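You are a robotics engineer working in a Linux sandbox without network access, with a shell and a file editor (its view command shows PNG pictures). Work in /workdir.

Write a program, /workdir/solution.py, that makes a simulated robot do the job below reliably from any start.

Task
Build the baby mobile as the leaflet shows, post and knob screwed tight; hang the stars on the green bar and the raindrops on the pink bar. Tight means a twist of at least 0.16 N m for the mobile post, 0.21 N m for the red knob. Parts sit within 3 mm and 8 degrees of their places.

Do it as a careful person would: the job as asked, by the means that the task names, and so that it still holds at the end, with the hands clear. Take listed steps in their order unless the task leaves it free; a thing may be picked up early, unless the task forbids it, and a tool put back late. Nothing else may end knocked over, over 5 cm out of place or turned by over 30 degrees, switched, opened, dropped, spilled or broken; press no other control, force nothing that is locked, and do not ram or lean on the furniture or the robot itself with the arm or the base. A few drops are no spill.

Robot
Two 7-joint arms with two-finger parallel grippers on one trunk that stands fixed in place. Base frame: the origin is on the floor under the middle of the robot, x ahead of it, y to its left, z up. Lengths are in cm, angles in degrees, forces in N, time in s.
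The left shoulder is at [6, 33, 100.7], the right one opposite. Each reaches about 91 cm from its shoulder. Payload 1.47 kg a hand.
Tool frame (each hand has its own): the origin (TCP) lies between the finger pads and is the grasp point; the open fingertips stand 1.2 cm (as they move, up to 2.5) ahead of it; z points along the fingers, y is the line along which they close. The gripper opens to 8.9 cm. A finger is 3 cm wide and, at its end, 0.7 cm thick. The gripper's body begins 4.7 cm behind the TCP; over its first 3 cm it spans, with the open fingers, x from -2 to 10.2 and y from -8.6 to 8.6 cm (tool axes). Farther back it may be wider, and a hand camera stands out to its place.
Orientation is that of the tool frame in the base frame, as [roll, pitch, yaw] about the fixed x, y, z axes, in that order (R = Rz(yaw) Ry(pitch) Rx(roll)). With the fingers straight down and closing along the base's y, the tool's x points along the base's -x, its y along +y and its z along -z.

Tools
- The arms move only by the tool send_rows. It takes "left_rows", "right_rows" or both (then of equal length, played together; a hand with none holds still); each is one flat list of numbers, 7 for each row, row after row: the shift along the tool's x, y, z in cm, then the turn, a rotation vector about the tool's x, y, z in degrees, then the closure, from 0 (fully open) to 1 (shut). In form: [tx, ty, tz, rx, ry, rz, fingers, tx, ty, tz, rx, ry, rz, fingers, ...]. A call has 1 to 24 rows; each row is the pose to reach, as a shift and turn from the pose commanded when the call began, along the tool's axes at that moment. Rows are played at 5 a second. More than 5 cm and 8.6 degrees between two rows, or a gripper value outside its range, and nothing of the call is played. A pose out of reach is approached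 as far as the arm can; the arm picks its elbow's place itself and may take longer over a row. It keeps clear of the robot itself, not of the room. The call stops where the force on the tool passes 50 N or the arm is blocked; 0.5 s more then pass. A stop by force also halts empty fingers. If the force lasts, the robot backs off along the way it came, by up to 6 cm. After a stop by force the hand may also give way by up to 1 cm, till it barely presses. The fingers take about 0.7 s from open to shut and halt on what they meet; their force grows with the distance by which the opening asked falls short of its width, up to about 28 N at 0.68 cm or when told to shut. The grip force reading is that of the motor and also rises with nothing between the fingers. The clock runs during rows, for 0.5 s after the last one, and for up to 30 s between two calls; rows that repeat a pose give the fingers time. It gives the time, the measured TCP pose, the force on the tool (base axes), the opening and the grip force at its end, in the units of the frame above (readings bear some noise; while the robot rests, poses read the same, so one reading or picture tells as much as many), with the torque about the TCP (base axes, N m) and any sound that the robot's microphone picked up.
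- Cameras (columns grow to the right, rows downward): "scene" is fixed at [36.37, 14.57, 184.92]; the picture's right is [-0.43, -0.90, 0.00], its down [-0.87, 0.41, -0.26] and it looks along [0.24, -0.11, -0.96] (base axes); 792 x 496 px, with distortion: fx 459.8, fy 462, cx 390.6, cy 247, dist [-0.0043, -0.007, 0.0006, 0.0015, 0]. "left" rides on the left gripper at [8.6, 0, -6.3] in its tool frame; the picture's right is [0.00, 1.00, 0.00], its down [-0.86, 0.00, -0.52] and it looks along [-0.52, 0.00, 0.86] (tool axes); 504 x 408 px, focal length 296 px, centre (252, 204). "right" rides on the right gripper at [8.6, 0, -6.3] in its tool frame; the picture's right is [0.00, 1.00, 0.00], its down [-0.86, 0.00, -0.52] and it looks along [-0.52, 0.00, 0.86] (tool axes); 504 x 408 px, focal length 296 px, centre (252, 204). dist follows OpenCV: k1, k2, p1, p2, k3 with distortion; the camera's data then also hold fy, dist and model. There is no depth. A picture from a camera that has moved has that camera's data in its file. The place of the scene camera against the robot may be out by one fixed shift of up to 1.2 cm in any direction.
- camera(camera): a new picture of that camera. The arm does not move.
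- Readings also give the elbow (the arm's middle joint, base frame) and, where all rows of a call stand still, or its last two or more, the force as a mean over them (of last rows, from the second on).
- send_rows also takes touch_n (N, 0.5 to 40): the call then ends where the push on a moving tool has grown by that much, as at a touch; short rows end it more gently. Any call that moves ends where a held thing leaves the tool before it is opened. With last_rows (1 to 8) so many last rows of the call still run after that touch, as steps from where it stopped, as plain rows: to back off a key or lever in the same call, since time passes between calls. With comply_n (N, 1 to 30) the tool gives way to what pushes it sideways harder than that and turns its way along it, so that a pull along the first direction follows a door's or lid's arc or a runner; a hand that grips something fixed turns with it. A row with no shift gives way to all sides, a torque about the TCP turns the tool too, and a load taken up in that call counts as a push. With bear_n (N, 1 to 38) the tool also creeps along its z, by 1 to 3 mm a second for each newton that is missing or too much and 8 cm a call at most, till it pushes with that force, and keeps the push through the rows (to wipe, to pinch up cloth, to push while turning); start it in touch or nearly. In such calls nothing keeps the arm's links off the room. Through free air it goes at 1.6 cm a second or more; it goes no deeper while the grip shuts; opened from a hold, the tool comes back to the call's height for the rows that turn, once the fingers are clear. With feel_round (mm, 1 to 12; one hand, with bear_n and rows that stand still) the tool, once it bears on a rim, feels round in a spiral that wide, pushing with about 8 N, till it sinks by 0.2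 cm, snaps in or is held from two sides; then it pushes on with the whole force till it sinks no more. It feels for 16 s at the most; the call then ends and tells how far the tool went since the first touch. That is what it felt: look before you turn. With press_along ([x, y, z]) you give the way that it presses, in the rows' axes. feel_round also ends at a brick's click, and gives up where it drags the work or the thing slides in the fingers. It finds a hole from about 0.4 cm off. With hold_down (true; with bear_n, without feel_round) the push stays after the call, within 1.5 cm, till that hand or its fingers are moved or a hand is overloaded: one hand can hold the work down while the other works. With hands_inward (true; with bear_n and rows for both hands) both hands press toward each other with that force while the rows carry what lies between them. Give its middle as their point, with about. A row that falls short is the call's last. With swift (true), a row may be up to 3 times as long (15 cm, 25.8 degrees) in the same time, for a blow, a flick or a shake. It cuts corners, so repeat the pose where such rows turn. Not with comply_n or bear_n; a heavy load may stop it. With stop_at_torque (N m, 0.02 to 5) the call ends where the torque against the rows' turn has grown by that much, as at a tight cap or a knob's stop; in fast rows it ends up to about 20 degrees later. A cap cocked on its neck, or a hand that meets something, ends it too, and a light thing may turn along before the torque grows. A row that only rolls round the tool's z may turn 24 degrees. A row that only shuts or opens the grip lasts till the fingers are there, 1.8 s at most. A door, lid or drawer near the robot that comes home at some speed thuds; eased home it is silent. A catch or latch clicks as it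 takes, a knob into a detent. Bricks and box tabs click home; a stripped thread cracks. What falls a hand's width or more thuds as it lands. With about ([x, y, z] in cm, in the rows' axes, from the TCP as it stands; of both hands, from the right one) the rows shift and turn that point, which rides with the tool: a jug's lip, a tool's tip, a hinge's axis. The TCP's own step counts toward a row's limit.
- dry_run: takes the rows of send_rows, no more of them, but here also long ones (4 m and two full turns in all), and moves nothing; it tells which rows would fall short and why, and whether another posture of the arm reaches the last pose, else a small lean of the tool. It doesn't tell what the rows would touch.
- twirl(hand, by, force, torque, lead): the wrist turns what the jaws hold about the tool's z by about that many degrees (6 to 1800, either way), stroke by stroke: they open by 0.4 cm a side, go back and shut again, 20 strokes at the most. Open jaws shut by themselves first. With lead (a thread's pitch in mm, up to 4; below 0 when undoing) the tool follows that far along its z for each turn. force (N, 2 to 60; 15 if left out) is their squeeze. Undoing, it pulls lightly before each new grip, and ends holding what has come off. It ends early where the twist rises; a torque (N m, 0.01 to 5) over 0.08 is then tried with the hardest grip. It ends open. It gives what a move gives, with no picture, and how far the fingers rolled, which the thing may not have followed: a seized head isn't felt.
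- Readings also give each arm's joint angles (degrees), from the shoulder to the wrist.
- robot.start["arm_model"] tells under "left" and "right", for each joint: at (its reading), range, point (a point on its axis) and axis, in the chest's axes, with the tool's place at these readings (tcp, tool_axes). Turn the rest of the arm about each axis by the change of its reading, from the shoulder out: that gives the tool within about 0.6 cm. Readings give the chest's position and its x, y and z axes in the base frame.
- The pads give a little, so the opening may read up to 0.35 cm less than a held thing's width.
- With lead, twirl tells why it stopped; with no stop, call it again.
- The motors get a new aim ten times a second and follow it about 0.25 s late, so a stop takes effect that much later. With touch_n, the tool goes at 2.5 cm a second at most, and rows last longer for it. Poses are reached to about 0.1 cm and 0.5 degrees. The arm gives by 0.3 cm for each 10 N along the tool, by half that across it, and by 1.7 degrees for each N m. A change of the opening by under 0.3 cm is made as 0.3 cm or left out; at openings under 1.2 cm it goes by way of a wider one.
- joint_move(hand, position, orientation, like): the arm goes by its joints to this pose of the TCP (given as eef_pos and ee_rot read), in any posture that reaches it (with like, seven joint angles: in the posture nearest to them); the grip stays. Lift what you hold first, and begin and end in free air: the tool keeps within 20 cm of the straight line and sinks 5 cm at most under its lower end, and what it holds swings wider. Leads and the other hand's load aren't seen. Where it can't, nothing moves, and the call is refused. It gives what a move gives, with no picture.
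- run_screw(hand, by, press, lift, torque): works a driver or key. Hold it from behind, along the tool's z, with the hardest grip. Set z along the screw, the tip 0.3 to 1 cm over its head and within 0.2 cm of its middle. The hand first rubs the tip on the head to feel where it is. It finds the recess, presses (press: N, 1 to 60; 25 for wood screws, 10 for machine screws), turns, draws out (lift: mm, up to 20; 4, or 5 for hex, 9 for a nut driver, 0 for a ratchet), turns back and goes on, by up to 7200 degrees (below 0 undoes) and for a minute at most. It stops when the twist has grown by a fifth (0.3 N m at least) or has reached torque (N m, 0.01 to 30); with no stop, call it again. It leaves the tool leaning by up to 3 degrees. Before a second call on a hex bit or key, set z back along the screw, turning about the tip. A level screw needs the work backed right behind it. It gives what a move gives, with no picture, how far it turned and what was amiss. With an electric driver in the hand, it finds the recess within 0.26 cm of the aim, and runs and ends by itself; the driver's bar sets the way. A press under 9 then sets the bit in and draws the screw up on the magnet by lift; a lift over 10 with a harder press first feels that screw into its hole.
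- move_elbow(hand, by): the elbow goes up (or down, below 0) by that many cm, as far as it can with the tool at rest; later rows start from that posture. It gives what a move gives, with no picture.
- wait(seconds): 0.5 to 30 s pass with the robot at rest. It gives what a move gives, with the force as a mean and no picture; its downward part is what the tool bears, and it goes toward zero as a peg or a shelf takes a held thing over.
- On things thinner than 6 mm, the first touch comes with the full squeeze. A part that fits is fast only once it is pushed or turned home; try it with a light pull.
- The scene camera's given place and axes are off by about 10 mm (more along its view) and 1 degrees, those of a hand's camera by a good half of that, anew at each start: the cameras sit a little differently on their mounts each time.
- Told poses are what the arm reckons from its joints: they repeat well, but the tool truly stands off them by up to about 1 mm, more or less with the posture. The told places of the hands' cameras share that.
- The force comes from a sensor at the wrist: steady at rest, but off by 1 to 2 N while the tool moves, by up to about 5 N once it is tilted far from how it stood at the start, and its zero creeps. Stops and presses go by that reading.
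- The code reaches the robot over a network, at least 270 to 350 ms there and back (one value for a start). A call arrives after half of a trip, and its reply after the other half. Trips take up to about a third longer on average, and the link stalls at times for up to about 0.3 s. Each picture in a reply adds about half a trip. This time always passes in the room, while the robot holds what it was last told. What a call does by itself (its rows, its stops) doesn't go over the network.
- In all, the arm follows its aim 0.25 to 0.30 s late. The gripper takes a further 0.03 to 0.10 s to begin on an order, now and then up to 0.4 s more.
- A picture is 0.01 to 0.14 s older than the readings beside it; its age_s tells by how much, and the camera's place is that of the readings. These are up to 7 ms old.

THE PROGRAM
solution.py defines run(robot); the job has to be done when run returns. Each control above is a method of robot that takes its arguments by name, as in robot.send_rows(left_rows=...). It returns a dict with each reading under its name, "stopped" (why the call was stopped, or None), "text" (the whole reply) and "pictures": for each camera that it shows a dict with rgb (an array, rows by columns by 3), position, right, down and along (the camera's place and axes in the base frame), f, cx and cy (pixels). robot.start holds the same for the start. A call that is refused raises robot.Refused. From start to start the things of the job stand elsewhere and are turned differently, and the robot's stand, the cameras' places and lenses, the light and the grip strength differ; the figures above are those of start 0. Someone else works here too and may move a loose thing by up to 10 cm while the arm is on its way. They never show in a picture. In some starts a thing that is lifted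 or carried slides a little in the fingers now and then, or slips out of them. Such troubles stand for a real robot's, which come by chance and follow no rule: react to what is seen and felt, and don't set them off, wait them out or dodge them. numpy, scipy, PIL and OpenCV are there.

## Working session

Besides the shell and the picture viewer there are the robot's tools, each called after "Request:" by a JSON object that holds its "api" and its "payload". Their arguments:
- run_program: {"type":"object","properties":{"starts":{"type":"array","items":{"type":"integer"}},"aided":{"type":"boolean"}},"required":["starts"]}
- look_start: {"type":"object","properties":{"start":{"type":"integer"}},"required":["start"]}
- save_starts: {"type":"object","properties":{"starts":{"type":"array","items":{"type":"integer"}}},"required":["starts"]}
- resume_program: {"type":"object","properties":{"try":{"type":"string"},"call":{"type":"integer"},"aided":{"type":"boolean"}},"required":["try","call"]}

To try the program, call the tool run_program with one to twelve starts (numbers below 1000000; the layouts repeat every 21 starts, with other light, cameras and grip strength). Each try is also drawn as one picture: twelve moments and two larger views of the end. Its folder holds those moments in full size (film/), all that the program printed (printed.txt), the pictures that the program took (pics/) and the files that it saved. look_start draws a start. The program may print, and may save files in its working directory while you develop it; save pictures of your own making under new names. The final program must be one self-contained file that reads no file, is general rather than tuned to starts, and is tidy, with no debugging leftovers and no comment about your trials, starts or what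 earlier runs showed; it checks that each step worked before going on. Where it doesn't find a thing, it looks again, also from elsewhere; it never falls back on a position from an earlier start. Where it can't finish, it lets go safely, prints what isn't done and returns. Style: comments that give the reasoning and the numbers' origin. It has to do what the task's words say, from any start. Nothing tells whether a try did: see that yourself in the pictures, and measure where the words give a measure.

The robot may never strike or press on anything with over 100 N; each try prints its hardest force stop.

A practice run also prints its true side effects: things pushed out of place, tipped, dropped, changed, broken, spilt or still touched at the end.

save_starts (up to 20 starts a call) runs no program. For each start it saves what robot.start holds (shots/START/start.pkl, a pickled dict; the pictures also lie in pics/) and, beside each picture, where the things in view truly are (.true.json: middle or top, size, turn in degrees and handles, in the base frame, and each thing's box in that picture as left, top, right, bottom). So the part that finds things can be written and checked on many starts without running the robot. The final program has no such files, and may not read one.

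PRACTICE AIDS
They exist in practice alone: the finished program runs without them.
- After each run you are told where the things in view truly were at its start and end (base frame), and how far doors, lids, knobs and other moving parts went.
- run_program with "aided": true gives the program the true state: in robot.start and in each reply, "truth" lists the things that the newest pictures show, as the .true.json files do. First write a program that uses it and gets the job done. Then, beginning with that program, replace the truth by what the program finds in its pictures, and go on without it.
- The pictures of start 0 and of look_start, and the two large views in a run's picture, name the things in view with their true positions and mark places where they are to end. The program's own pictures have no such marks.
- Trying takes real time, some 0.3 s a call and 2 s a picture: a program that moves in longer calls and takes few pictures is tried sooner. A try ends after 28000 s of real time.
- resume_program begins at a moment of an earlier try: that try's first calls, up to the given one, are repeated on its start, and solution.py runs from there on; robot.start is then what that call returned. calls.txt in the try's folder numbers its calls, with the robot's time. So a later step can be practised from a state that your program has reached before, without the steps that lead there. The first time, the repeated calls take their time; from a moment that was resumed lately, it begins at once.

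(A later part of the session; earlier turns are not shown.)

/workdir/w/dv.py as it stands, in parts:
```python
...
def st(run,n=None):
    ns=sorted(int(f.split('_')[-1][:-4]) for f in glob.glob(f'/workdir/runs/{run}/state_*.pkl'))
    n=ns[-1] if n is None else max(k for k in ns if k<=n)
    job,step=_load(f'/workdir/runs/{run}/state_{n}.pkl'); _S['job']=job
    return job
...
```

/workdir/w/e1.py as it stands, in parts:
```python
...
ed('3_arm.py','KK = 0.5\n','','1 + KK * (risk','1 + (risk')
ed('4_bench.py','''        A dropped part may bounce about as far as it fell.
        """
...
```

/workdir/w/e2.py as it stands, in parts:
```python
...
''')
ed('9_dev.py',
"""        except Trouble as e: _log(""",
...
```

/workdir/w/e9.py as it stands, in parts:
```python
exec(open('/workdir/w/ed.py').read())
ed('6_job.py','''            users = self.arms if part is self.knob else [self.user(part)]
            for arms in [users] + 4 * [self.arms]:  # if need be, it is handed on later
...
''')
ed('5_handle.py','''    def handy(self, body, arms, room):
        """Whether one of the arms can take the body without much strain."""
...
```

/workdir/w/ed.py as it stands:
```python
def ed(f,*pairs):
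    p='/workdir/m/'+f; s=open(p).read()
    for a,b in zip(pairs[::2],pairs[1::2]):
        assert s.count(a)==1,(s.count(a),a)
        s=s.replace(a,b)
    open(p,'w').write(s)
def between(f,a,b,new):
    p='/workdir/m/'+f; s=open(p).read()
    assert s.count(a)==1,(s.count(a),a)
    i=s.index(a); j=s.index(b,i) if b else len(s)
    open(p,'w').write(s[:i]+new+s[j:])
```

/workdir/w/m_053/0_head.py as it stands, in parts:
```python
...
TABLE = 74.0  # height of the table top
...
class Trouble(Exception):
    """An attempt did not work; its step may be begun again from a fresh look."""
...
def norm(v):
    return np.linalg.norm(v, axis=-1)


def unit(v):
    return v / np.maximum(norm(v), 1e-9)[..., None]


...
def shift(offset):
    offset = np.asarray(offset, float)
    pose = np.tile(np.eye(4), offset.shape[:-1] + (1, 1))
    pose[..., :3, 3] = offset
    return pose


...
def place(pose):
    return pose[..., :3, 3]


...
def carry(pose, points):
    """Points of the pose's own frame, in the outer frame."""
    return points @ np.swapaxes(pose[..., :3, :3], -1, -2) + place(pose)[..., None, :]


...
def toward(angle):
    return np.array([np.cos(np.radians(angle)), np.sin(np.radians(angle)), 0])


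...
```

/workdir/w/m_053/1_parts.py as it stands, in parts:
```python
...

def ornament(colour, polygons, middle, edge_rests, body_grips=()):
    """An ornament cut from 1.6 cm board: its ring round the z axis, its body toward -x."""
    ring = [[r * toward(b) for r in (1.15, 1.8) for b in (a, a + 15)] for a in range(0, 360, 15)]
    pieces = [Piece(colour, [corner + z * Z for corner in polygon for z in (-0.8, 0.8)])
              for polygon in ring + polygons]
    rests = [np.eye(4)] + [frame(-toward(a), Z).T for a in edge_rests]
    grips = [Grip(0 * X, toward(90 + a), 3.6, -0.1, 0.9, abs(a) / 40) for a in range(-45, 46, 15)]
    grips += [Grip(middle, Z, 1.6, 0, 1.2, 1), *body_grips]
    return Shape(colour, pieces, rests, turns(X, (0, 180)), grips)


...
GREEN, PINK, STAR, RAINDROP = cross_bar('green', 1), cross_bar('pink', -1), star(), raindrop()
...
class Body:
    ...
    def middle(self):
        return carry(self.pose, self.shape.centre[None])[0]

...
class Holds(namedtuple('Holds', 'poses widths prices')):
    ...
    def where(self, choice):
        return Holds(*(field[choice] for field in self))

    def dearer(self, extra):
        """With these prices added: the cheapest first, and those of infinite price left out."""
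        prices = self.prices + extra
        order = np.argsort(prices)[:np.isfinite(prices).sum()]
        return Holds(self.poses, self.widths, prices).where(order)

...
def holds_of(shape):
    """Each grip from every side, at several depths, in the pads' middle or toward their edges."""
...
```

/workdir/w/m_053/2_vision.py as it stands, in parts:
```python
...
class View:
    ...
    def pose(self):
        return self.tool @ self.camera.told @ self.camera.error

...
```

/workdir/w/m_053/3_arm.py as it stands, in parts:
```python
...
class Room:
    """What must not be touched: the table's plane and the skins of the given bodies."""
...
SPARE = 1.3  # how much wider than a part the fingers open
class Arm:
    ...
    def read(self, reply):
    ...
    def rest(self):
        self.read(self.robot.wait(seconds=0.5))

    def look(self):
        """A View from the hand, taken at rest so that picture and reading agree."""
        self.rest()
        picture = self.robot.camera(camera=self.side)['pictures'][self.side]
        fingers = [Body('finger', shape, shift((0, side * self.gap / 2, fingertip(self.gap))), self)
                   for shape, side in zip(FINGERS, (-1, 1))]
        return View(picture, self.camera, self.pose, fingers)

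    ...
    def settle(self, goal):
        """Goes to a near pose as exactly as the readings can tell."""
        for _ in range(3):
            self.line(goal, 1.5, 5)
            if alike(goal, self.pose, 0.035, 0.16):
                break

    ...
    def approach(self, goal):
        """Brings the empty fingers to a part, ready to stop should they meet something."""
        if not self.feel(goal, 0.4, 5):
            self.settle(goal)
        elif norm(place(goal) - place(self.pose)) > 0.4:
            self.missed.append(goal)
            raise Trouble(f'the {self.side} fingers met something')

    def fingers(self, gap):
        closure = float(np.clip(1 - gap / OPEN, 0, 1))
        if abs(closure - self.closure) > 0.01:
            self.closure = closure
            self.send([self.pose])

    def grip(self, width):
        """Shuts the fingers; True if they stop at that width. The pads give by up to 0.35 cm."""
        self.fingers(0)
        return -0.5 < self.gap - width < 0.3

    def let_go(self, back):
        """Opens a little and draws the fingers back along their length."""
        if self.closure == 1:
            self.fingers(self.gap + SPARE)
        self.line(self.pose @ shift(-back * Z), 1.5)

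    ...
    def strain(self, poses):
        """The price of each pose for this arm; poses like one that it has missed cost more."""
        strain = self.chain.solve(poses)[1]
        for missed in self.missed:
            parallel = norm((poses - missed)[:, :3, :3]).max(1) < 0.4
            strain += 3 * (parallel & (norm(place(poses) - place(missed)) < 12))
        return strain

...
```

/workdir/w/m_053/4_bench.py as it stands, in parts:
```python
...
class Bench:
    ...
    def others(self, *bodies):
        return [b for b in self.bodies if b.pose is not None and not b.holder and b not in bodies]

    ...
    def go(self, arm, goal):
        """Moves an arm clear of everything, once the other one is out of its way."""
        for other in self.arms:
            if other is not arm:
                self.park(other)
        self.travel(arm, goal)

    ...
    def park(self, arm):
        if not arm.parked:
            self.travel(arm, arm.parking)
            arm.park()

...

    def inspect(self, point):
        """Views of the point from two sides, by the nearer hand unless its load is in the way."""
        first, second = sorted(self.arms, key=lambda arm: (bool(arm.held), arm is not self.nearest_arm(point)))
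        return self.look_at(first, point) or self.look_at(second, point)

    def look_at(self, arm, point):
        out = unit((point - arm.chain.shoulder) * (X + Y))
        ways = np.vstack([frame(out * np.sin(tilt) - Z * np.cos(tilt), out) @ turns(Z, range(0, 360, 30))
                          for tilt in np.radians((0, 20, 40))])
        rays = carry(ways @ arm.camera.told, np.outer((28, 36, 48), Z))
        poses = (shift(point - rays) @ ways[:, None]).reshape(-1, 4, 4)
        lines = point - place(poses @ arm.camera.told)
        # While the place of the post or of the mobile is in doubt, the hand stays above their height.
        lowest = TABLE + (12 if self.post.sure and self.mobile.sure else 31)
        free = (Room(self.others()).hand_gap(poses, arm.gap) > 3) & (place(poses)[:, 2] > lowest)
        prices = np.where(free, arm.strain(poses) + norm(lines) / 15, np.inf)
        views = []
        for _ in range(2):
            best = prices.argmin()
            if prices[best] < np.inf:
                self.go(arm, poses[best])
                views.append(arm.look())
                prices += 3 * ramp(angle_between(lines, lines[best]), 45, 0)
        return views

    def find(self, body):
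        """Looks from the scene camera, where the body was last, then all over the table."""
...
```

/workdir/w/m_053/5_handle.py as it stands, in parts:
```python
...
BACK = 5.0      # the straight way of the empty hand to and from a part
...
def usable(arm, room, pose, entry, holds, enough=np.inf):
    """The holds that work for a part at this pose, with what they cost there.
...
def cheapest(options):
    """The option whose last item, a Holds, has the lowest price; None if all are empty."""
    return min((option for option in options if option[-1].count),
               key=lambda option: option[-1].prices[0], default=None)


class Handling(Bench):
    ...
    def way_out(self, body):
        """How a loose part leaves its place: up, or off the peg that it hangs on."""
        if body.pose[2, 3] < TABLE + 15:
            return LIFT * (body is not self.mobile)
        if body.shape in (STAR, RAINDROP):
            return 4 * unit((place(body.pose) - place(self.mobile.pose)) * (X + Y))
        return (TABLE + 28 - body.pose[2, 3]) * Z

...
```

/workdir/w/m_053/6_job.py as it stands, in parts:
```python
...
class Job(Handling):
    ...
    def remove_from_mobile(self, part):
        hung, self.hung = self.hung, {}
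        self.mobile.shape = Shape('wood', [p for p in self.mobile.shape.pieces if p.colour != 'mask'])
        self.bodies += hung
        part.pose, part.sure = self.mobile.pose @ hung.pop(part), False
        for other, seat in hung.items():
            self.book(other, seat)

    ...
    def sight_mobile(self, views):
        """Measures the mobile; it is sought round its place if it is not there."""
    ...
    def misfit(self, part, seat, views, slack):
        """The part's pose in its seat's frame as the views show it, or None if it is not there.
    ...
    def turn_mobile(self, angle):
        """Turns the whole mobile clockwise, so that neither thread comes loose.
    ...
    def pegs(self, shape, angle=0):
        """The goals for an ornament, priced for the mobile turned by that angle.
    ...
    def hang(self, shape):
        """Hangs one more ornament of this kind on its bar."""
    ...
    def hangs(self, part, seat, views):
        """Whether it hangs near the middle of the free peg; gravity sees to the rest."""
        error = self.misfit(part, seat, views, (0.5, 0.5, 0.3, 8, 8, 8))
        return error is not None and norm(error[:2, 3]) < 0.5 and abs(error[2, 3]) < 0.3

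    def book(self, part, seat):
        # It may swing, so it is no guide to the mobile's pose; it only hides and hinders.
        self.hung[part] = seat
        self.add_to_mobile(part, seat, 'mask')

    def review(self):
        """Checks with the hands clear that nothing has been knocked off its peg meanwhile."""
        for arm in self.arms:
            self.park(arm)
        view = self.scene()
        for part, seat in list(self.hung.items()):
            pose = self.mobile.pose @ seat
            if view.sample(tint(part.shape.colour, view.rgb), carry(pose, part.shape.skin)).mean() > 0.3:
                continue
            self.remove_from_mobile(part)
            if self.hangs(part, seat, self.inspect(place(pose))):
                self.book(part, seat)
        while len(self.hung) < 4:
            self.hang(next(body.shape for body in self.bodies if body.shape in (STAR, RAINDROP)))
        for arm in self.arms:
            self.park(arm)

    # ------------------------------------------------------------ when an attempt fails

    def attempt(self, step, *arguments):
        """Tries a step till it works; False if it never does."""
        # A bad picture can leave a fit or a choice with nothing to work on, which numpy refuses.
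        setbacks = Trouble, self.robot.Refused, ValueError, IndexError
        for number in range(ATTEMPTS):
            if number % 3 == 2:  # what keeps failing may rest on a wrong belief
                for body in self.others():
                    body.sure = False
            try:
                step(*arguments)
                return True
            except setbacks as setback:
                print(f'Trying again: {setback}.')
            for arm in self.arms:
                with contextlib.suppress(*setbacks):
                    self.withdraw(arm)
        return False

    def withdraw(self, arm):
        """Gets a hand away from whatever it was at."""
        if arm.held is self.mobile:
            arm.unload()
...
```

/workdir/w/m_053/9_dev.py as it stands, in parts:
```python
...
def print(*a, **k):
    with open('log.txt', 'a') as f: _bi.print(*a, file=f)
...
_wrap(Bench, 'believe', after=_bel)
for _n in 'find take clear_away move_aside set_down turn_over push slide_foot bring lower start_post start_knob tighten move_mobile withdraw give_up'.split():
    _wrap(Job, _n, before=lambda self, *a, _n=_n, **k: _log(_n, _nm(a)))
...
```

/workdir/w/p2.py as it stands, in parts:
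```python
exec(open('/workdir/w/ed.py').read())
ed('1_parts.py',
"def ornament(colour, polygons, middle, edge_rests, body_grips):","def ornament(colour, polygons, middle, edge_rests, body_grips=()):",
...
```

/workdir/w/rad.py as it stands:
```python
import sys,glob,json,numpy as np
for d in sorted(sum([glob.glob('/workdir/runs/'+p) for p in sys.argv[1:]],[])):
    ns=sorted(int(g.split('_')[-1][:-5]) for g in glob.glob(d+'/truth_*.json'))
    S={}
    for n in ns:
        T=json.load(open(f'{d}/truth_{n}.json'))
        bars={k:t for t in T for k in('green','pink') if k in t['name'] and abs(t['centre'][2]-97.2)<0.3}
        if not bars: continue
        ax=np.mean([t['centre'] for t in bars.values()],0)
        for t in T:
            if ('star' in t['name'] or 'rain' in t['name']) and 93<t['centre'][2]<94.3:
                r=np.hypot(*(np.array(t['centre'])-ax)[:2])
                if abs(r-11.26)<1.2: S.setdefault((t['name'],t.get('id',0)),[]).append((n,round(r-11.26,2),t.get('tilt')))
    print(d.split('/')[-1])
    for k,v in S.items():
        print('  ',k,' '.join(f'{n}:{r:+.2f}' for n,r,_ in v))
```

```bash
cd /workdir; cat > w/e10.py <<'E'
exec(open('/workdir/w/ed.py').read())
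ed('4_bench.py','''    def inspect(self, point):
        """Views of the point from two sides, by the nearer hand unless its load is in the way."""
''','''    def inspect(self, point, axis=0 * Z):
        """Views of the point from two sides, by the nearer hand unless its load is in the way.

        axis: a direction that is to be measured, and so is best looked at squarely.
        """
''','''        return self.look_at(first, point) or self.look_at(second, point)

    def look_at(self, arm, point):
''','''        return self.look_at(first, point, axis) or self.look_at(second, point, axis)

    def look_at(self, arm, point, axis):
''','''        prices = np.where(free, arm.strain(poses) + norm(lines) / 15, np.inf)
''','''        prices = np.where(free, arm.strain(poses) + norm(lines) / 15 + 6 * np.abs(unit(lines) @ axis), np.inf)
''')
ed('5_handle.py','''        """How a loose part leaves its place: up, or off the peg that it hangs on."""
''','''        """How a loose part leaves its place: up, or off the peg that it hangs on and over its bead."""
''','''            return 4 * unit((place(body.pose) - place(self.mobile.pose)) * (X + Y))
''','''            return 4 * unit((place(body.pose) - place(self.mobile.pose)) * (X + Y)) + 1.3 * Z
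''')
ed('6_job.py','''        """Whether it hangs near the middle of the free peg; gravity sees to the rest."""
        error = self.misfit(part, seat, views, (0.5, 0.5, 0.3, 8, 8, 8))
        return error is not None and norm(error[:2, 3]) < 0.5 and abs(error[2, 3]) < 0.3
''','''        """Whether it hangs between the bar's end and the bead, where it has 0.5 cm of play each way."""
        error = self.misfit(part, seat, views, (0.5, 0.5, 0.3, 8, 8, 8))
        return error is not None and norm(error[:2, 3]) < 0.5 and abs(error[2, 3]) < 0.7
''')
between('6_job.py','    def review(self):','    # ------------------------------------------------------------ when an attempt fails','''    def review(self):
        """Goes round till all four ornaments hang right; turning the mobile shakes them along their pegs."""
        for _ in range(6):
            while len(self.hung) < 4:
                self.hang(next(body.shape for body in self.bodies if body.shape in (STAR, RAINDROP)))
            if all([self.centre(part, seat) for part, seat in list(self.hung.items())]):
                for arm in self.arms:
                    self.park(arm)
                return
        raise Trouble('the ornaments do not stay in their places')

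    def centre(self, part, seat):
        """Brings an ornament to the middle of its peg; True if it was there already."""
        if not self.mobile.sure:
            self.find(self.mobile)
        ring = self.mobile.pose @ seat
        views = self.inspect(place(ring), ring[:3, 2])
        self.sight_mobile(views)
        self.remove_from_mobile(part)
        if not self.hangs(part, seat, views):
            return False
        # With the height given by the peg, the fit is good to 0.5 mm along it; 3 mm are allowed.
        error = self.misfit(part, seat, views, (0.5, 0.5, 0.01, 8, 8, 8))
        along = carry(error, part.shape.centre[None])[0, 2]
        if abs(along) > 0.19:
            self.slide(part, seat, along)
        self.book(part, seat)
        return abs(along) <= 0.19

    def slide(self, part, seat, along):
        """Grips an ornament's ring on its peg, and moves it back by the distance that it is off."""
        seat, holds = seat @ shift(along * Z), holds_of(part.shape)
        # Opening fingers draw back, so they had best not point along the peg.
        holds = holds.where(holds.widths == RING)
        holds = holds.dearer(2 * np.abs(holds.poses[:, 2, 2]))
        part.pose, room = self.mobile.pose @ seat, Room(self.others(part))
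        way = -along * part.pose[:3, 2]
        choice = cheapest((arm, usable(arm, room, part.pose, way, holds)) for arm in self.arms)
        if not choice:
            return self.turn_mobile(90)
        arm, hold = choice[0], choice[1].poses[0]
        arm.fingers(RING + SPARE)
        self.go(arm, part.pose @ hold @ shift(-BACK * Z))
        self.sight_mobile([arm.look()])
        self.mobile.pose[2, 3] = TABLE
        arm.line(self.mobile.pose @ seat @ hold @ shift(-(BACK - 1) * Z))
        arm.approach(self.mobile.pose @ seat @ hold)
        if arm.grip(RING):
            goal = shift(way) @ arm.pose
            for lift in (0.4, 0.1):  # clear of the peg, which must not be pressed down
                arm.settle(shift(lift * Z) @ goal)
        arm.let_go(BACK)

''')
ed('1_parts.py','''def ornament(colour, polygons''','''RING = 3.6  # the outer width of an ornament's ring


def ornament(colour, polygons''','''for r in (1.15, 1.8) for b''','''for r in (1.15, RING / 2) for b''','''toward(90 + a), 3.6, -0.1''','''toward(90 + a), RING, -0.1''')
ed('9_dev.py',"tighten move_mobile withdraw","tighten move_mobile centre slide withdraw")
E
cat w/ed.py; python w/e10.py; ./mk.sh; sed -n '/def review/,/def attempt/p' m/6_job.py | tail -15
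cat > w/rv.py <<'E'
exec(open('/workdir/w/dv.py').read())
for d in sorted(sum([glob.glob('/workdir/runs/'+p) for p in sys.argv[1:]],[])):
    run=d.split('/')[-1]; job=st(run)
    if len(job.hung)<4: continue
    for a,b in zip(job.arms,job.arms[::-1]): a.chain.neighbour=b.chain.shoulder
    line=[]
    for part,seat in list(job.hung.items()):
        job.remove_from_mobile(part)
        holds=holds_of(part.shape); holds=holds.where(holds.widths==RING); holds=holds.dearer(2*np.abs(holds.poses[:,2,2]))
        room=Room(job.others(part))
        c=cheapest((arm,usable(arm,room,part.pose,0.4*part.pose[:3,2],holds)) for arm in job.arms)
        L=[]
        job.go=lambda arm,goal: L.append(place(part.pose)-place(goal@arm.camera.told))
        for a in job.arms: a.look=lambda:1
        job.inspect(place(part.pose),part.pose[:3,2])
        s=' '.join(f'c{unit(l)@part.pose[:3,2]:+.2f}/{unit(l)[2]:.1f}/{norm(l):.0f}' for l in L)
        if c:
            t=part.pose@c[1].poses[0]; line.append(f'{c[0].side[0]} p{c[1].prices[0]:.1f} zpeg{t[:3,2]@part.pose[:3,2]:+.2f} yz{t[2,1]:+.2f} {s}')
        else: line.append('NONE '+s)
        job.book(part,seat)
    print(run,np.round(job.mobile.middle[:2]),'\n   '+'\n   '.join(line),flush=True)
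E
OMP_NUM_THREADS=1 python w/rv.py '053_*'
```

```text
def ed(f,*pairs):
    p='/workdir/m/'+f; s=open(p).read()
    for a,b in zip(pairs[::2],pairs[1::2]):
        assert s.count(a)==1,(s.count(a),a)
        s=s.replace(a,b)
    open(p,'w').write(s)
def between(f,a,b,new):
    p='/workdir/m/'+f; s=open(p).read()
    assert s.count(a)==1,(s.count(a),a)
    i=s.index(a); j=s.index(b,i) if b else len(s)
    open(p,'w').write(s[:i]+new+s[j:])
2591 solution.py
        arm.fingers(RING + SPARE)
        self.go(arm, part.pose @ hold @ shift(-BACK * Z))
        self.sight_mobile([arm.look()])
        self.mobile.pose[2, 3] = TABLE
        arm.line(self.mobile.pose @ seat @ hold @ shift(-(BACK - 1) * Z))
        arm.approach(self.mobile.pose @ seat @ hold)
        if arm.grip(RING):
            goal = shift(way) @ arm.pose
            for lift in (0.4, 0.1):  # clear of the peg, which must not be pressed down
                arm.settle(shift(lift * Z) @ goal)
        arm.let_go(BACK)

    # ------------------------------------------------------------ when an attempt fails

    def attempt(self, step, *arguments):
053_start201 [66. 14.] 
   l p2.0 zpeg-0.00 yz-0.00 c+0.02/-0.9/28 c-0.08/-0.9/28
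   l p3.2 zpeg+0.50 yz+0.00 c+0.15/-1.0/28 c+0.24/-0.8/28
   l p2.1 zpeg-0.00 yz+0.00 c-0.01/-1.0/28 c+0.01/-1.0/28
   r p2.6 zpeg+0.00 yz+0.26 c+0.04/-1.0/28 c+0.01/-0.4/28
053_start202 [57. -3.] 
   r p2.0 zpeg-0.00 yz-0.00 c-0.01/-0.9/28 c+0.01/-0.9/28
   l p2.7 zpeg-0.00 yz+0.26 c+0.08/-1.0/28 c+0.04/-0.5/28
   l p2.0 zpeg-0.00 yz-0.00 c+0.00/-0.9/28 c+0.00/-0.8/28
   r p2.1 zpeg-0.00 yz+0.00 c-0.03/-1.0/28 c-0.13/-0.7/28
053_start203 [57. -3.] 
   r p2.0 zpeg-0.00 yz-0.00 c-0.01/-0.9/28 c-0.07/-0.9/28
   r p2.8 zpeg+0.26 yz+0.00 c-0.00/-1.0/28 c+0.04/-0.8/28
   l p2.1 zpeg-0.00 yz-0.00 c-0.07/-1.0/28 c+0.08/-0.5/28
   r p2.1 zpeg-0.00 yz-0.00 c-0.05/-1.0/28 c-0.01/-0.7/28
053_start204 [62.  6.] 
   l p3.0 zpeg+0.26 yz+0.26 c+0.13/-0.9/28 c+0.17/-0.9/28
   l p2.0 zpeg-0.00 yz-0.00 c+0.02/-1.0/28 c-0.07/-0.8/28
   l p2.1 zpeg-0.00 yz-0.00 c+0.03/-1.0/28 c+0.15/-0.7/28
   r p2.1 zpeg-0.00 yz-0.00 c-0.09/-1.0/28 c-0.04/-0.5/28
053_start205 [60.  3.] 
   l p2.9 zpeg+0.26 yz+0.00 c+0.06/-0.8/28 c+0.23/-0.9/28
   l p2.0 zpeg-0.00 yz-0.00 c-0.03/-0.9/28 c-0.04/-0.9/28
   r p2.1 zpeg-0.00 yz-0.00 c-0.07/-1.0/28 c+0.08/-0.5/28
   l p2.1 zpeg-0.00 yz-0.00 c-0.05/-1.0/28 c+0.02/-0.7/28
053_start206 [62.  5.] 
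   l p2.0 zpeg-0.00 yz-0.00 c-0.03/-0.9/28 c-0.03/-0.9/28
   l p3.3 zpeg+0.50 yz+0.00 c+0.06/-0.8/28 c+0.14/-1.0/28
   l p2.1 zpeg-0.00 yz-0.00 c-0.05/-1.0/28 c-0.02/-0.4/28
   r p2.1 zpeg-0.00 yz-0.00 c-0.06/-1.0/28 c+0.09/-0.5/28
053_start207 [61.  3.] 
   l p2.0 zpeg-0.00 yz-0.00 c+0.02/-0.9/28 c-0.08/-0.9/28
   r p2.7 zpeg+0.00 yz-0.26 c+0.07/-1.0/28 c-0.02/-0.5/28
   l p2.7 zpeg-0.00 yz+0.26 c-0.06/-1.0/28 c-0.03/-0.7/28
   r p2.0 zpeg-0.00 yz-0.00 c+0.01/-1.0/28 c-0.05/-0.8/28
053_start208 [62.  5.] 
   r p2.0 zpeg-0.00 yz-0.00 c+0.04/-0.9/28 c-0.14/-0.9/28
   r p3.3 zpeg+0.50 yz+0.00 c+0.03/-0.9/28 c-0.03/-0.8/28
   l p2.1 zpeg-0.00 yz-0.00 c-0.08/-1.0/28 c+0.02/-0.5/28
   r p2.5 zpeg-0.00 yz-0.00 c+0.04/-1.0/28 c+0.09/-0.7/28
053_start209 [61.  7.] 
   l p2.0 zpeg-0.00 yz-0.00 c+0.05/-1.0/28 c+0.07/-0.9/28
   l p3.0 zpeg+0.26 yz+0.00 c+0.15/-1.0/28 c+0.19/-0.8/28
   l p2.2 zpeg-0.00 yz-0.00 c+0.01/-1.0/28 c-0.01/-1.0/28
   r p2.0 zpeg-0.00 yz-0.00 c-0.01/-0.7/28 c-0.11/-1.0/28
053_start210 [58.  2.] 
   l p2.0 zpeg-0.00 yz-0.00 c+0.01/-1.0/28 c-0.05/-0.8/28
   l p2.8 zpeg+0.26 yz+0.00 c+0.12/-0.9/28 c+0.18/-0.9/28
   l p2.1 zpeg-0.00 yz-0.00 c+0.03/-1.0/28 c+0.13/-0.7/28
   r p2.1 zpeg-0.00 yz-0.00 c-0.09/-1.0/28 c+0.10/-0.7/28
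053_start211 [59.  3.] 
   l p2.0 zpeg-0.00 yz-0.00 c+0.01/-1.0/28 c-0.05/-0.8/28
   l p2.9 zpeg+0.26 yz+0.00 c+0.12/-0.9/28 c+0.18/-0.9/28
   l p2.1 zpeg-0.00 yz-0.00 c+0.03/-1.0/28 c+0.14/-0.7/28
   r p2.1 zpeg-0.00 yz-0.00 c-0.09/-1.0/28 c-0.06/-0.5/28
053_start212 [67. 20.] 
   l p2.0 zpeg-0.00 yz-0.00 c+0.05/-0.9/28 c+0.07/-1.0/28
   l p3.1 zpeg+0.26 yz+0.26 c+0.15/-1.0/28 c-0.02/-0.9/28
   l p2.2 zpeg-0.00 yz+0.00 c-0.00/-1.0/28 c+0.00/-1.0/28
   l p2.7 zpeg+0.00 yz-0.26 c-0.07/-1.0/28 c+0.00/-0.7/28
```

```bash
cd /workdir; cat > w/e11.py <<'E'
exec(open('/workdir/w/ed.py').read())
between('6_job.py','    def review(self):','    def slide(self','''    def review(self):
        """Goes round till all four ornaments hang right; turning the mobile shakes them along their pegs."""
        for tolerance in np.linspace(0.18, 0.26, 5):  # 3 mm are allowed, and the measure is good to 0.4 mm
            while len(self.hung) < 4:
                self.hang(next(body.shape for body in self.bodies if body.shape in (STAR, RAINDROP)))
            if all([self.centre(part, seat, tolerance) for part, seat in list(self.hung.items())]):
                for arm in self.arms:
                    self.park(arm)
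                return
        raise Trouble('the ornaments do not stay in their places')

    def centre(self, part, seat, tolerance):
        """Brings an ornament to the middle of its peg; True if it was there already."""
        if not self.mobile.sure:
            self.find(self.mobile)
        ring = self.mobile.pose @ seat
        views = self.inspect(place(ring), ring[:3, 2])
        self.sight_mobile(views)
        self.remove_from_mobile(part)
        error = self.misfit(part, seat, views, (0.5, 0.5, 0.01, 8, 8, 8))  # the peg sets its height
        if error is None or not self.hangs(part, seat, views):
            return False
        along = carry(error, part.shape.centre[None])[0, 2]
        if abs(along) > tolerance:
            self.slide(part, seat, along)
        self.book(part, seat)
        return abs(along) <= tolerance

''')
ed('6_job.py','''        seat, holds = seat @ shift(along * Z), holds_of(part.shape)
        # Opening fingers draw back, so they had best not point along the peg.
        holds = holds.where(holds.widths == RING)
        holds = holds.dearer(2 * np.abs(holds.poses[:, 2, 2]))
''','''        seat, holds = seat @ shift(along * Z), holds_of(part.shape)
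        # Opening fingers draw back, so they had best not point along the peg.
        holds = holds.dearer(np.where(holds.widths == RING, 2 * np.abs(holds.poses[:, 2, 2]), np.inf))
''')
E
python w/e11.py; ./mk.sh; for r in 203 206 209 211; do ls runs/053_start$r/state_* | sort -t_ -k3 -n | tail -1; tail -3 runs/053_start$r/calls.txt | cut -c1-150; done; grep -n "STEP 13" runs/053_start2{03,06,09,11}/log.txt
```

```text
2589 solution.py
runs/053_start203/state_1143.pkl
1143 2049.2 s camera
1144 2054.7 s send_rows
1145 2055.1 s camera
runs/053_start206/state_1201.pkl
1201 2253.7 s camera
1202 2260.1 s send_rows
1203 2260.5 s camera
runs/053_start209/state_903.pkl
904 1601.2 s send_rows
905 1602.5 s joint_move
906 1602.8 s camera
runs/053_start211/state_876.pkl
877 1493.5 s send_rows
878 1494.7 s joint_move
879 1495.0 s camera
runs/053_start203/log.txt:455:[1143 2049s] === STEP 13 review 
runs/053_start206/log.txt:493:[1201 2253s] === STEP 13 review 
runs/053_start209/log.txt:364:[903 1595s] === STEP 13 review 
runs/053_start211/log.txt:359:[876 1487s] === STEP 13 review 
```

```bash
cd /workdir; python - <<'E'
import json
json.dump({"views":1,"resume":[f"/workdir/runs/053_start{s}/state_{n}.pkl" for s,n in((203,1143),(206,1201),(209,903),(211,876))]},open('w/cfg.json','w'))
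E
```

```text
(no output)
```

Request:
{"api": "resume_program", "payload": {"try": "053_start203", "call": 1143, "aided": true}}

```text
start 203: the program ran to its end; ended at 2271 s after 114 calls; force stops 0; side effects: none; picture: runs/054_start203/film.png
truly, at the start (base frame, cm): mobile foot middle [66.3, -8.8, 75.9], turned -73.0 degrees; mobile drum middle [84.1, -18.5, 75.5], turned 48.0 degrees; green cross bar middle [57.0, 22.0, 74.8], turned -89.0 degrees; pink cross bar middle [80.7, 5.7, 74.8], turned -8.0 degrees; wooden star middle [58.2, -28.3, 74.8], turned -83.0 degrees; wooden star middle [71.2, -40.5, 74.8], turned -95.0 degrees; wooden raindrop middle [59.8, -42.0, 74.8], turned -71.0 degrees; wooden raindrop middle [78.7, -28.6, 74.8], turned -113.0 degrees; mobile post middle [50.7, -12.8, 75.6], turned -98.0 degrees; red knob middle [71.9, 20.1, 75.4], turned 97.0 degrees
truly, at the end (base frame, cm): mobile foot middle [56.8, -2.7, 75.9], turned 135.0 degrees; mobile drum middle [56.8, -2.8, 94.9], turned -35.0 degrees; green cross bar middle [56.8, -2.7, 97.2], turned -180.0 degrees; pink cross bar middle [56.8, -2.8, 97.2], turned 90.0 degrees; wooden star middle [68.0, -2.6, 93.9], turned 91.0 degrees; wooden star middle [45.5, -2.9, 93.9], turned -90.0 degrees; wooden raindrop middle [56.7, 8.4, 93.4], turned -180.0 degrees; wooden raindrop middle [56.9, -14.1, 93.4], turned 0.0 degrees; mobile post middle [56.8, -2.7, 87.8], turned 7.0 degrees; red knob middle [56.8, -2.7, 99.4], turned -64.0 degrees
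```

```bash
cd /workdir; cut -c1-200 runs/054_start203/log.txt; python w/rad.py 054_start203
```

```text
resumed /workdir/runs/053_start203/state_1143.pkl 0.07071067811865492
Done: looking round.
Done: finding the parts.
Done: placing the foot.
Done: making room.
Done: screwing the post tight.
Done: stacking the drum.
Done: stacking the green bar.
Done: stacking the pink bar.
Done: screwing the knob tight.
Done: hanging the first star.
Done: hanging the second star.
Done: hanging the first raindrop.
Done: hanging the second raindrop.
[1143 2049s] === STEP 13 review 
[1143 2049s] centre star  0.18
[1150 2062s]   mobile [56.81 -2.8  73.93] [   0.     0.  -179.7] err [ 0.01 -0.1  -0.12] tyaw 135.0 ttilt 0
[1150 2062s]   misfit star [ 0.   -0.1  -0.42] [ 1.  -0.4  2. ] err [-0.45  0.14  0.15] tyaw -89.0 ttilt 2
[1150 2062s]   misfit star [ 0.03 -0.1  -0.42] [ 1.1 -0.4  2. ] err [-0.45  0.14  0.15] tyaw -89.0 ttilt 2
[1150 2062s] slide star  -0.43
[1154 2073s]   mobile [56.77 -2.74 73.98] [   0.    0. -179.] err [-0.03 -0.04 -0.07] tyaw 135.0 ttilt 0
[1160 2082s]   grip right True 3.55/3.6 21.6 [45.96 -2.93 98.26] [180.   -0.3   1.3] F [ 0.   0.1 -0.5]
[1166 2089s] centre star  0.18
[1172 2099s]   mobile [56.7  -2.71 73.96] [   0.     0.  -179.6] err [-0.1  -0.01 -0.09] tyaw 135.0 ttilt 0
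[1172 2099s]   misfit star [-0.   -0.05  0.43] [-0.3  0.1  2.4] err [-0.54 -0.12  0.18] tyaw 91.0 ttilt 1
[1172 2099s]   misfit star [-0.07 -0.08  0.44] [-0.4 -0.   2.4] err [-0.54 -0.12  0.18] tyaw 91.0 ttilt 1
[1172 2099s] slide star  0.44
[1175 2106s]   mobile [56.74 -2.71 73.97] [   0.    0. -179.] err [-0.06 -0.01 -0.08] tyaw 135.0 ttilt 0
[1181 2115s]   grip right True 3.55/3.6 22.3 [68.78 -2.6  98.36] [-179.7  -15.3    0.6] F [-0.5  0.  -1.2]
[1189 2125s] centre raindrop  0.18
[1198 2143s]   mobile [56.84 -2.8  74.  ] [   0.     0.  -179.8] err [ 0.04 -0.1  -0.05] tyaw 135.0 ttilt 0
[1198 2143s]   misfit raindrop [-0.   -0.08 -0.11] [ 0.8 -0.   0.1] err [0.1  0.06 0.11] tyaw -180.0 ttilt 1
[1198 2143s]   misfit raindrop [-0.06 -0.04 -0.11] [0.9 0.1 0. ] err [0.1  0.06 0.11] tyaw -180.0 ttilt 1
[1198 2143s] centre raindrop  0.18
[1207 2167s]   mobile [56.71 -2.74 74.01] [   0.     0.  -179.8] err [-0.09 -0.04 -0.04] tyaw 135.0 ttilt 0
[1207 2167s]   misfit raindrop [-0.01  0.15 -0.21] [1.  0.  3.5] err [-0.14 -0.1   0.12] tyaw -1.0 ttilt 2
[1207 2167s]   misfit raindrop [-0.06  0.12 -0.22] [ 1.1 -0.1  3.4] err [-0.14 -0.1   0.12] tyaw -1.0 ttilt 2
[1207 2167s] slide raindrop  -0.21
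[1210 2177s]   mobile [56.79 -2.74 74.03] [   0.     0.  -179.9] err [-0.01 -0.04 -0.02] tyaw 135.0 ttilt 0
[1216 2186s]   grip right True 3.55/3.6 22.5 [ 56.84 -13.8   98.26] [179.9   0.1  90.2] F [ 0.3 -0.5 -1.1]
[1224 2195s] centre star  0.20
[1230 2206s]   mobile [56.79 -2.77 73.96] [   0.     0.  -179.8] err [-0.01 -0.07 -0.09] tyaw 135.0 ttilt 0
[1230 2206s]   misfit star [-0.   -0.04  0.04] [ 0.4 -0.1  1.6] err [0.03 0.1  0.18] tyaw -90.0 ttilt 1
[1230 2206s]   misfit star [ 0.03 -0.05  0.04] [ 0.3 -0.1  1.4] err [0.03 0.1  0.18] tyaw -90.0 ttilt 1
[1230 2206s] centre star  0.20
[1236 2218s]   mobile [56.74 -2.7  73.98] [   0.     0.  -179.7] err [-0.06  0.   -0.07] tyaw 135.0 ttilt 0
[1236 2218s]   misfit star [-0.    0.03 -0.06] [0.3 0.2 2.8] err [-0.   -0.04  0.21] tyaw 91.0 ttilt 2
[1236 2218s]   misfit star [-0.08  0.03 -0.06] [0.4 0.2 3.1] err [-0.   -0.04  0.21] tyaw 91.0 ttilt 2
[1236 2218s] centre raindrop  0.20
[1246 2239s]   mobile [56.85 -2.81 73.99] [   0.     0.  -179.7] err [ 0.05 -0.11 -0.06] tyaw 135.0 ttilt 0
[1246 2239s]   misfit raindrop [-0.   -0.07 -0.1 ] [ 1.  -0.   0.2] err [0.1  0.05 0.1 ] tyaw -180.0 ttilt 1
[1246 2239s]   misfit raindrop [-0.05 -0.04 -0.1 ] [ 0.9 -0.1  0.2] err [0.1  0.05 0.1 ] tyaw -180.0 ttilt 1
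[1246 2239s] centre raindrop  0.20
[1255 2261s]   mobile [56.71 -2.74 74.01] [   0.     0.  -179.7] err [-0.09 -0.04 -0.04] tyaw 135.0 ttilt 0
[1255 2261s]   misfit raindrop [-0.    0.11  0.03] [ 0.4 -0.4  1.6] err [-0.13  0.1   0.11] tyaw 0.0 ttilt 0
[1255 2261s]   misfit raindrop [-0.06  0.09  0.04] [ 0.2 -0.4  1.6] err [-0.13  0.1   0.11] tyaw 0.0 ttilt 0
Done: the last check.
[1257 2271s] END cpu 27
054_start203
   ('wooden star', 0) 1147:+0.44 1147:-0.46 1150:+0.44 1150:-0.46 1154:+0.44 1154:-0.46 1169:+0.44 1169:+0.04 1172:+0.44 1172:+0.04 1175:+0.44 1175:+0.04 1195:-0.06 1195:+0.04 1198:-0.06 1198:+0.04 1204:-0.06 1204:+0.04 1207:-0.06 1207:+0.04 1210:-0.06 1210:+0.04 1227:-0.06 1227:+0.04 1230:-0.06 1230:+0.04 1233:-0.06 1233:+0.04 1236:-0.06 1236:+0.04 1243:-0.06 1243:+0.04 1246:-0.06 1246:+0.04 1252:-0.06 1252:+0.04 1255:-0.06 1255:+0.04
   ('wooden raindrop', 0) 1147:-0.06 1147:-0.16 1150:-0.06 1150:-0.16 1154:-0.06 1154:-0.16 1169:-0.06 1169:-0.16 1172:-0.06 1172:-0.16 1175:-0.06 1175:-0.16 1195:-0.11 1195:-0.11 1198:-0.11 1198:-0.11 1204:-0.11 1204:-0.11 1207:-0.11 1207:-0.11 1210:-0.11 1210:-0.11 1227:-0.11 1227:+0.09 1230:-0.11 1230:+0.09 1233:-0.11 1233:+0.09 1236:-0.11 1236:+0.09 1243:-0.11 1243:+0.09 1246:-0.11 1246:+0.09 1252:-0.11 1252:+0.09 1255:-0.11 1255:+0.09
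```

Request:
{"api": "resume_program", "payload": {"try": "053_start209", "call": 903, "aided": true}}

```text
start 209: the program ran to its end; ended at 1769 s after 84 calls; force stops 0; side effects: none; picture: runs/055_start209/film.png
truly, at the start (base frame, cm): mobile foot middle [67.3, -0.8, 75.9], turned -72.0 degrees; mobile drum middle [82.4, 13.1, 75.5], turned -160.0 degrees; green cross bar middle [54.0, 26.0, 74.8], turned -90.0 degrees; pink cross bar middle [61.8, 33.8, 74.8], turned 83.0 degrees; wooden star middle [58.1, -17.3, 74.8], turned -84.0 degrees; wooden star middle [71.6, -27.7, 74.8], turned -98.0 degrees; wooden raindrop middle [58.1, -27.7, 74.8], turned -95.0 degrees; wooden raindrop middle [70.6, -17.5, 74.8], turned -81.0 degrees; mobile post middle [51.2, 7.7, 75.6], turned 96.0 degrees; red knob middle [72.6, 24.2, 75.4], turned 80.0 degrees
truly, at the end (base frame, cm): mobile foot middle [61.6, 6.8, 75.9], turned 106.0 degrees; mobile drum middle [61.6, 6.8, 94.9], turned 73.0 degrees; green cross bar middle [61.6, 6.8, 97.2], turned 168.0 degrees; pink cross bar middle [61.6, 6.7, 97.2], turned 77.0 degrees; wooden star middle [50.6, 9.1, 93.9], turned -102.0 degrees; wooden star middle [72.7, 4.5, 93.9], turned 78.0 degrees; wooden raindrop middle [64.0, 17.8, 93.4], turned 167.0 degrees; wooden raindrop middle [59.2, -4.2, 93.4], turned -13.0 degrees; mobile post middle [61.6, 6.8, 87.8], turned -14.0 degrees; red knob middle [61.6, 6.8, 99.4], turned -31.0 degrees
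```

```bash
cd /workdir; awk '/^\[(9[89][0-9]|1[0-9][0-9][0-9]) /' runs/053_start205/log.txt | cut -c1-190 | head -120
```

```text
[981 1841s]   grip left True 3.19/3.2 27.8 [ 59.98   2.79 101.37] [179.9  -0.1  15.8] F [-0.6  0.2 -0.2]
[988 1855s]   believe foot True sup 0.89 n 497 [59.86  2.71 74.12] [-0.2 -0.3 -0.7]  err [0.15 0.01 0.07] tyaw -76.0 ttilt 0
[988 1855s]   mobile [59.73  2.85 74.07] [ 0.   0.  -0.7] err [0.03 0.15 0.02] tyaw -76.0 ttilt 0
[988 1855s] take right raindrop 
[995 1873s]   believe raindrop True sup 0.94 n 190 [ 62.01 -28.09  74.77] [  0.1  -0.1 -23.1]  err [ 0.07  0.07 -0.03] tyaw -113.0 ttilt 90
[1000 1879s]   believe raindrop True sup 0.96 n 399 [ 61.97 -28.09  74.77] [  0.2  -0.3 -23.1]  err [ 0.04  0.08 -0.05] tyaw -113.0 ttilt 90
[1006 1891s]   grip right True 4.60/4.6 27.9 [ 56.91 -25.93  76.85] [-179.8   -0.6  -38.2] F [-0.5  0.1  3.1]
[1011 1896s]   believe raindrop True sup 0.93 n 182 [ 5.21 -1.48  2.12] [-179.3    0.1  -15.6] held err [-0.01  0.15 -0.02] tyaw -113.0 ttilt 90
[1011 1896s]   in hand [ 5.29 -1.41  2.14] [-179.9   -0.3  -15. ] first [ 5.21 -1.47  2.08] [-179.7    0.5  -15.3] err [ 0.03  0.07 -0.03] tyaw -113.0 ttilt 90
[1011 1896s]   fetched right goal tool [ 59.55 -10.52  91.78] [-88.7 -75.   -2.1] in hand [ 5.29 -1.41  2.14] [-179.9   -0.3  -15. ]
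[1011 1896s] bring right 
[1013 1903s] TROUBLE the raindrop slipped out of the fingers < send < play < travel < go < bring < hang
[1013 1903s] withdraw left
[1013 1903s] withdraw right
[1015 1907s] === STEP 11 hang 
[1015 1907s] find raindrop
[1026 1930s]   believe raindrop True sup 0.73 n 47 [66.3  -3.24 75.91] [-109.    19.2   71.8]  err [ 0.52 -2.41 -0.21] tyaw 101.0 ttilt 70
[1026 1930s]   choose raindrop [ 65.09 -37.39  74.83] 0
[1026 1930s]    slow choose_ornament 17
[1026 1930s] take right raindrop 
[1030 1958s]   believe raindrop True sup 0.94 n 191 [ 66.54 -34.86  74.77] [ 0.1 -0.  60.1]  err [-0.05  0.06 -0.03] tyaw -30.0 ttilt 90
[1033 1962s]   believe raindrop True sup 0.97 n 394 [ 66.51 -34.88  74.77] [ 0.1 -0.3 60.1]  err [-0.07  0.04 -0.04] tyaw -30.0 ttilt 90
[1039 1972s]   grip right True 4.60/4.6 28.0 [ 63.87 -39.6   76.94] [179.8  -0.1  45.2] F [0.5 0.5 2.1]
[1044 1977s]   believe raindrop True sup 0.92 n 181 [ 5.19 -1.42  2.16] [-178.8    0.7  -14.9] held err [-0.02  0.    0.  ] tyaw -30.0 ttilt 90
[1044 1977s]   in hand [ 5.21 -1.41  2.18] [180.    0.2 -15. ] first [ 5.19 -1.41  2.1 ] [-179.6    1.   -14.8] err [0.01 0.01 0.  ] tyaw -30.0 ttilt 90
[1044 1977s]   fetched right goal tool [ 59.58 -10.6   91.81] [-90.6 -75.   -0.1] in hand [ 5.21 -1.41  2.18] [180.    0.2 -15. ]
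[1044 1977s] bring right 
[1051 1990s]   believe raindrop True sup 0.83 n 154 [ 5.15 -1.43  2.17] [-179.1    0.9  -15. ] held err [-0.06  0.14 -0.11] tyaw 0.0 ttilt 0
[1051 1990s]   in hand [ 5.21 -1.41  2.18] [180.    0.2 -15. ] first [ 5.19 -1.41  2.1 ] [-179.6    1.   -14.8] err [-0.03  0.11 -0.06] tyaw 0.0 ttilt 0
[1051 1990s]   mobile [59.65  2.85 73.99] [ 0.  0. -1.] err [-0.05  0.15 -0.06] tyaw -76.0 ttilt 0
[1057 2001s]   mobile [59.64  2.79 73.99] [ 0.   0.  -0.9] err [-0.06  0.09 -0.06] tyaw -76.0 ttilt 0
[1062 2007s]   misfit raindrop [-0.14  0.07  0.03] [ 1.4 -0.5  1.5] err [-0.04  0.04  0.09] tyaw -1.0 ttilt 2
[1062 2007s] === STEP 12 hang 
[1062 2007s]   choose raindrop [65.42 -5.91 76.89] None
[1062 2007s] clear_away raindrop  
[1062 2007s] move_aside raindrop  
[1062 2007s] take right raindrop 
[1065 2024s]   believe raindrop False sup 0.07 n 9 [66.2  -2.94 75.79] [-90.    8.   82.4]  err [ 0.91 -2.36 -0.9 ] tyaw 101.0 ttilt 70
[1065 2024s] TROUBLE the raindrop is not where it was < sight < take < move_aside < clear_away < prepare < hang
[1065 2024s] withdraw left
[1065 2024s] withdraw right
[1066 2028s] === STEP 12 hang 
[1066 2028s] find raindrop
[1070 2036s]   believe raindrop None
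[1077 2049s]   believe raindrop None
[1083 2061s]   believe raindrop None
[1089 2073s]   believe raindrop None
[1095 2086s]   believe raindrop None
[1101 2098s]   believe raindrop None
[1112 2124s]   believe raindrop None
[1121 2143s]   believe raindrop None
[1128 2158s]   believe raindrop None
[1134 2171s]   believe raindrop None
[1140 2182s]   believe raindrop None
[1147 2194s]   believe raindrop None
[1154 2207s]   believe raindrop None
[1161 2225s]   believe raindrop None
[1161 2225s] TROUBLE the raindrop is nowhere to be seen < find < locate_both < hang
[1161 2225s] withdraw left
[1162 2229s] withdraw right
[1162 2229s] === STEP 12 hang 
[1162 2229s] find foot
[1174 2253s]   believe foot True sup 0.90 n 910 [59.85  2.8  74.11] [-0.  -0.3 -0.6]  err [0.15 0.1  0.06] tyaw -76.0 ttilt 0
[1174 2253s] find raindrop
[1178 2266s]   believe raindrop None
[1185 2278s]   believe raindrop None
[1191 2291s]   believe raindrop None
[1197 2303s]   believe raindrop None
[1203 2316s]   believe raindrop None
[1209 2330s]   believe raindrop None
[1220 2358s]   believe raindrop None
[1228 2374s]   believe raindrop None
[1235 2390s]   believe raindrop None
[1241 2403s]   believe raindrop None
[1247 2415s]   believe raindrop None
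[1253 2426s]   believe raindrop None
[1260 2439s]   believe raindrop None
[1269 2459s]   believe raindrop None
[1269 2459s] TROUBLE the raindrop is nowhere to be seen < find < locate_both < hang
[1269 2459s] withdraw left
[1270 2463s] withdraw right
[1270 2463s] === STEP 12 hang 
[1270 2463s] find raindrop
[1272 2467s]   believe raindrop None
[1279 2479s]   believe raindrop None
[1285 2494s]   believe raindrop None
[1291 2506s]   believe raindrop None
[1297 2518s]   believe raindrop None
[1303 2531s]   believe raindrop True sup 0.86 n 86 [64.43 -0.26 75.89] [-88.3   4.9  99.8]  err [ 0.04  0.32 -0.96] tyaw 101.0 ttilt 70
[1303 2531s]   choose raindrop [64.94 -3.18 76.14] None
[1303 2531s] clear_away raindrop  
[1303 2531s] move_aside raindrop  
[1303 2531s] take right raindrop 
[1309 2561s]   believe raindrop True sup 0.85 n 76 [64.32 -0.52 75.78] [-90.    8.  101.5]  err [ 0.01  0.09 -0.91] tyaw 101.0 ttilt 70
[1312 2565s]   believe raindrop True sup 0.97 n 253 [64.43 -0.68 78.08] [-91.7 -19.2 101.3]  err [ 0.08  0.07 -0.  ] tyaw 101.0 ttilt 70
[1316 2571s]   believe raindrop True sup 0.95 n 253 [64.43 -0.72 78.04] [-91.9 -19.4 101.3]  err [ 0.08  0.03 -0.05] tyaw 101.0 ttilt 70
[1322 2580s]   grip right True 1.51/1.6 27.7 [65.8  -7.45 76.99] [176.2 -64.2 103.9] F [ 0.2 -0.2 -0.3]
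[1325 2584s] set_down right 
[1328 2588s]   believe raindrop True sup 0.93 n 104 [4.03 0.02 5.51] [ 89.4 -38.5   0.3] held err [ 0.   -0.09 -0.13] tyaw -85.0 ttilt 97
[1328 2588s]   in hand [4.   0.   5.65] [ 90.  -41.9   0. ] first [3.97 0.02 5.6 ] [ 89.3 -41.5   0.2] err [-0.01 -0.02 -0.08] tyaw -85.0 ttilt 97
[1330 2596s]   send {'touch_n': 3.0} stopped in row 13 (right hand): the force on the t [ 62.56 -28.55  78.24] [179.8 -34.   90. ] F [0.1 0.1 0.4] T [0.06 0.04 0.03] h=-20.69
[1334 2601s]   believe raindrop True sup 0.95 n 136 [ 62.52 -22.08  75.78] [-90.1   7.9  90.2]  err [0.03 0.07 0.09] tyaw -90.0 ttilt 95
[1334 2601s]   choose raindrop [ 62.53 -25.03  76.19] 0
[1334 2601s]    slow choose_ornament 14
[1334 2601s] take right raindrop 
[1338 2622s]   believe raindrop True sup 0.88 n 107 [ 62.49 -22.08  75.78] [-90.2   7.9  90.4]  err [0.01 0.07 0.09] tyaw -90.0 ttilt 95
[1341 2627s]   believe raindrop True sup 0.92 n 229 [ 62.5  -22.1   75.76] [-90.2   7.6  90.3]  err [0.02 0.05 0.05] tyaw -90.0 ttilt 95
[1347 2636s]   grip right True 1.51/1.6 27.6 [ 62.54 -27.34  77.79] [179.8   7.5  90. ] F [ 0.3 -0.2 -0.4]
[1352 2641s]   believe raindrop True sup 0.92 n 92 [ 5.42 -0.    1.24] [89.7  2.4 -0.1] held err [-0.03  0.02  0.03] tyaw -85.0 ttilt 95
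[1352 2641s]   in hand [5.46 0.   1.33] [90.  -0.1  0. ] first [ 5.44 -0.01  1.18] [89.9  2.9 -0. ] err [-0.04  0.06  0.06] tyaw -85.0 ttilt 95
[1352 2641s]   fetched right goal tool [58.65 14.07 91.74] [  0.  -89.9 179.4] in hand [5.46 0.   1.33] [90.  -0.1  0. ]
[1352 2641s] bring right 
[1359 2665s]   believe raindrop True sup 0.88 n 75 [ 5.42 -0.02  1.19] [89.9  5.1 -0.3] held err [-0.01  0.09 -0.04] tyaw -1.0 ttilt 2
[1359 2665s]   in hand [5.46 0.   1.33] [90.  -0.1  0. ] first [ 5.44 -0.01  1.18] [89.9  2.9 -0. ] err [-0.14  0.09 -0.02] tyaw -1.0 ttilt 2
[1359 2665s]   mobile [59.58  2.77 73.99] [ 0.   0.  -0.6] err [-0.12  0.07 -0.06] tyaw -76.0 ttilt 0
[1365 2676s]   mobile [59.51  2.74 73.94] [ 0.  0. -1.] err [-0.19  0.04 -0.11] tyaw -76.0 ttilt 0
[1372 2684s]   misfit raindrop [-0.09 -0.27 -0.1 ] [-0.9 -0.5 -6.6] err [-0.19  0.19  0.05] tyaw -1.0 ttilt 4
[1372 2684s] === STEP 13 review 
[1377 2698s] END cpu 373
```

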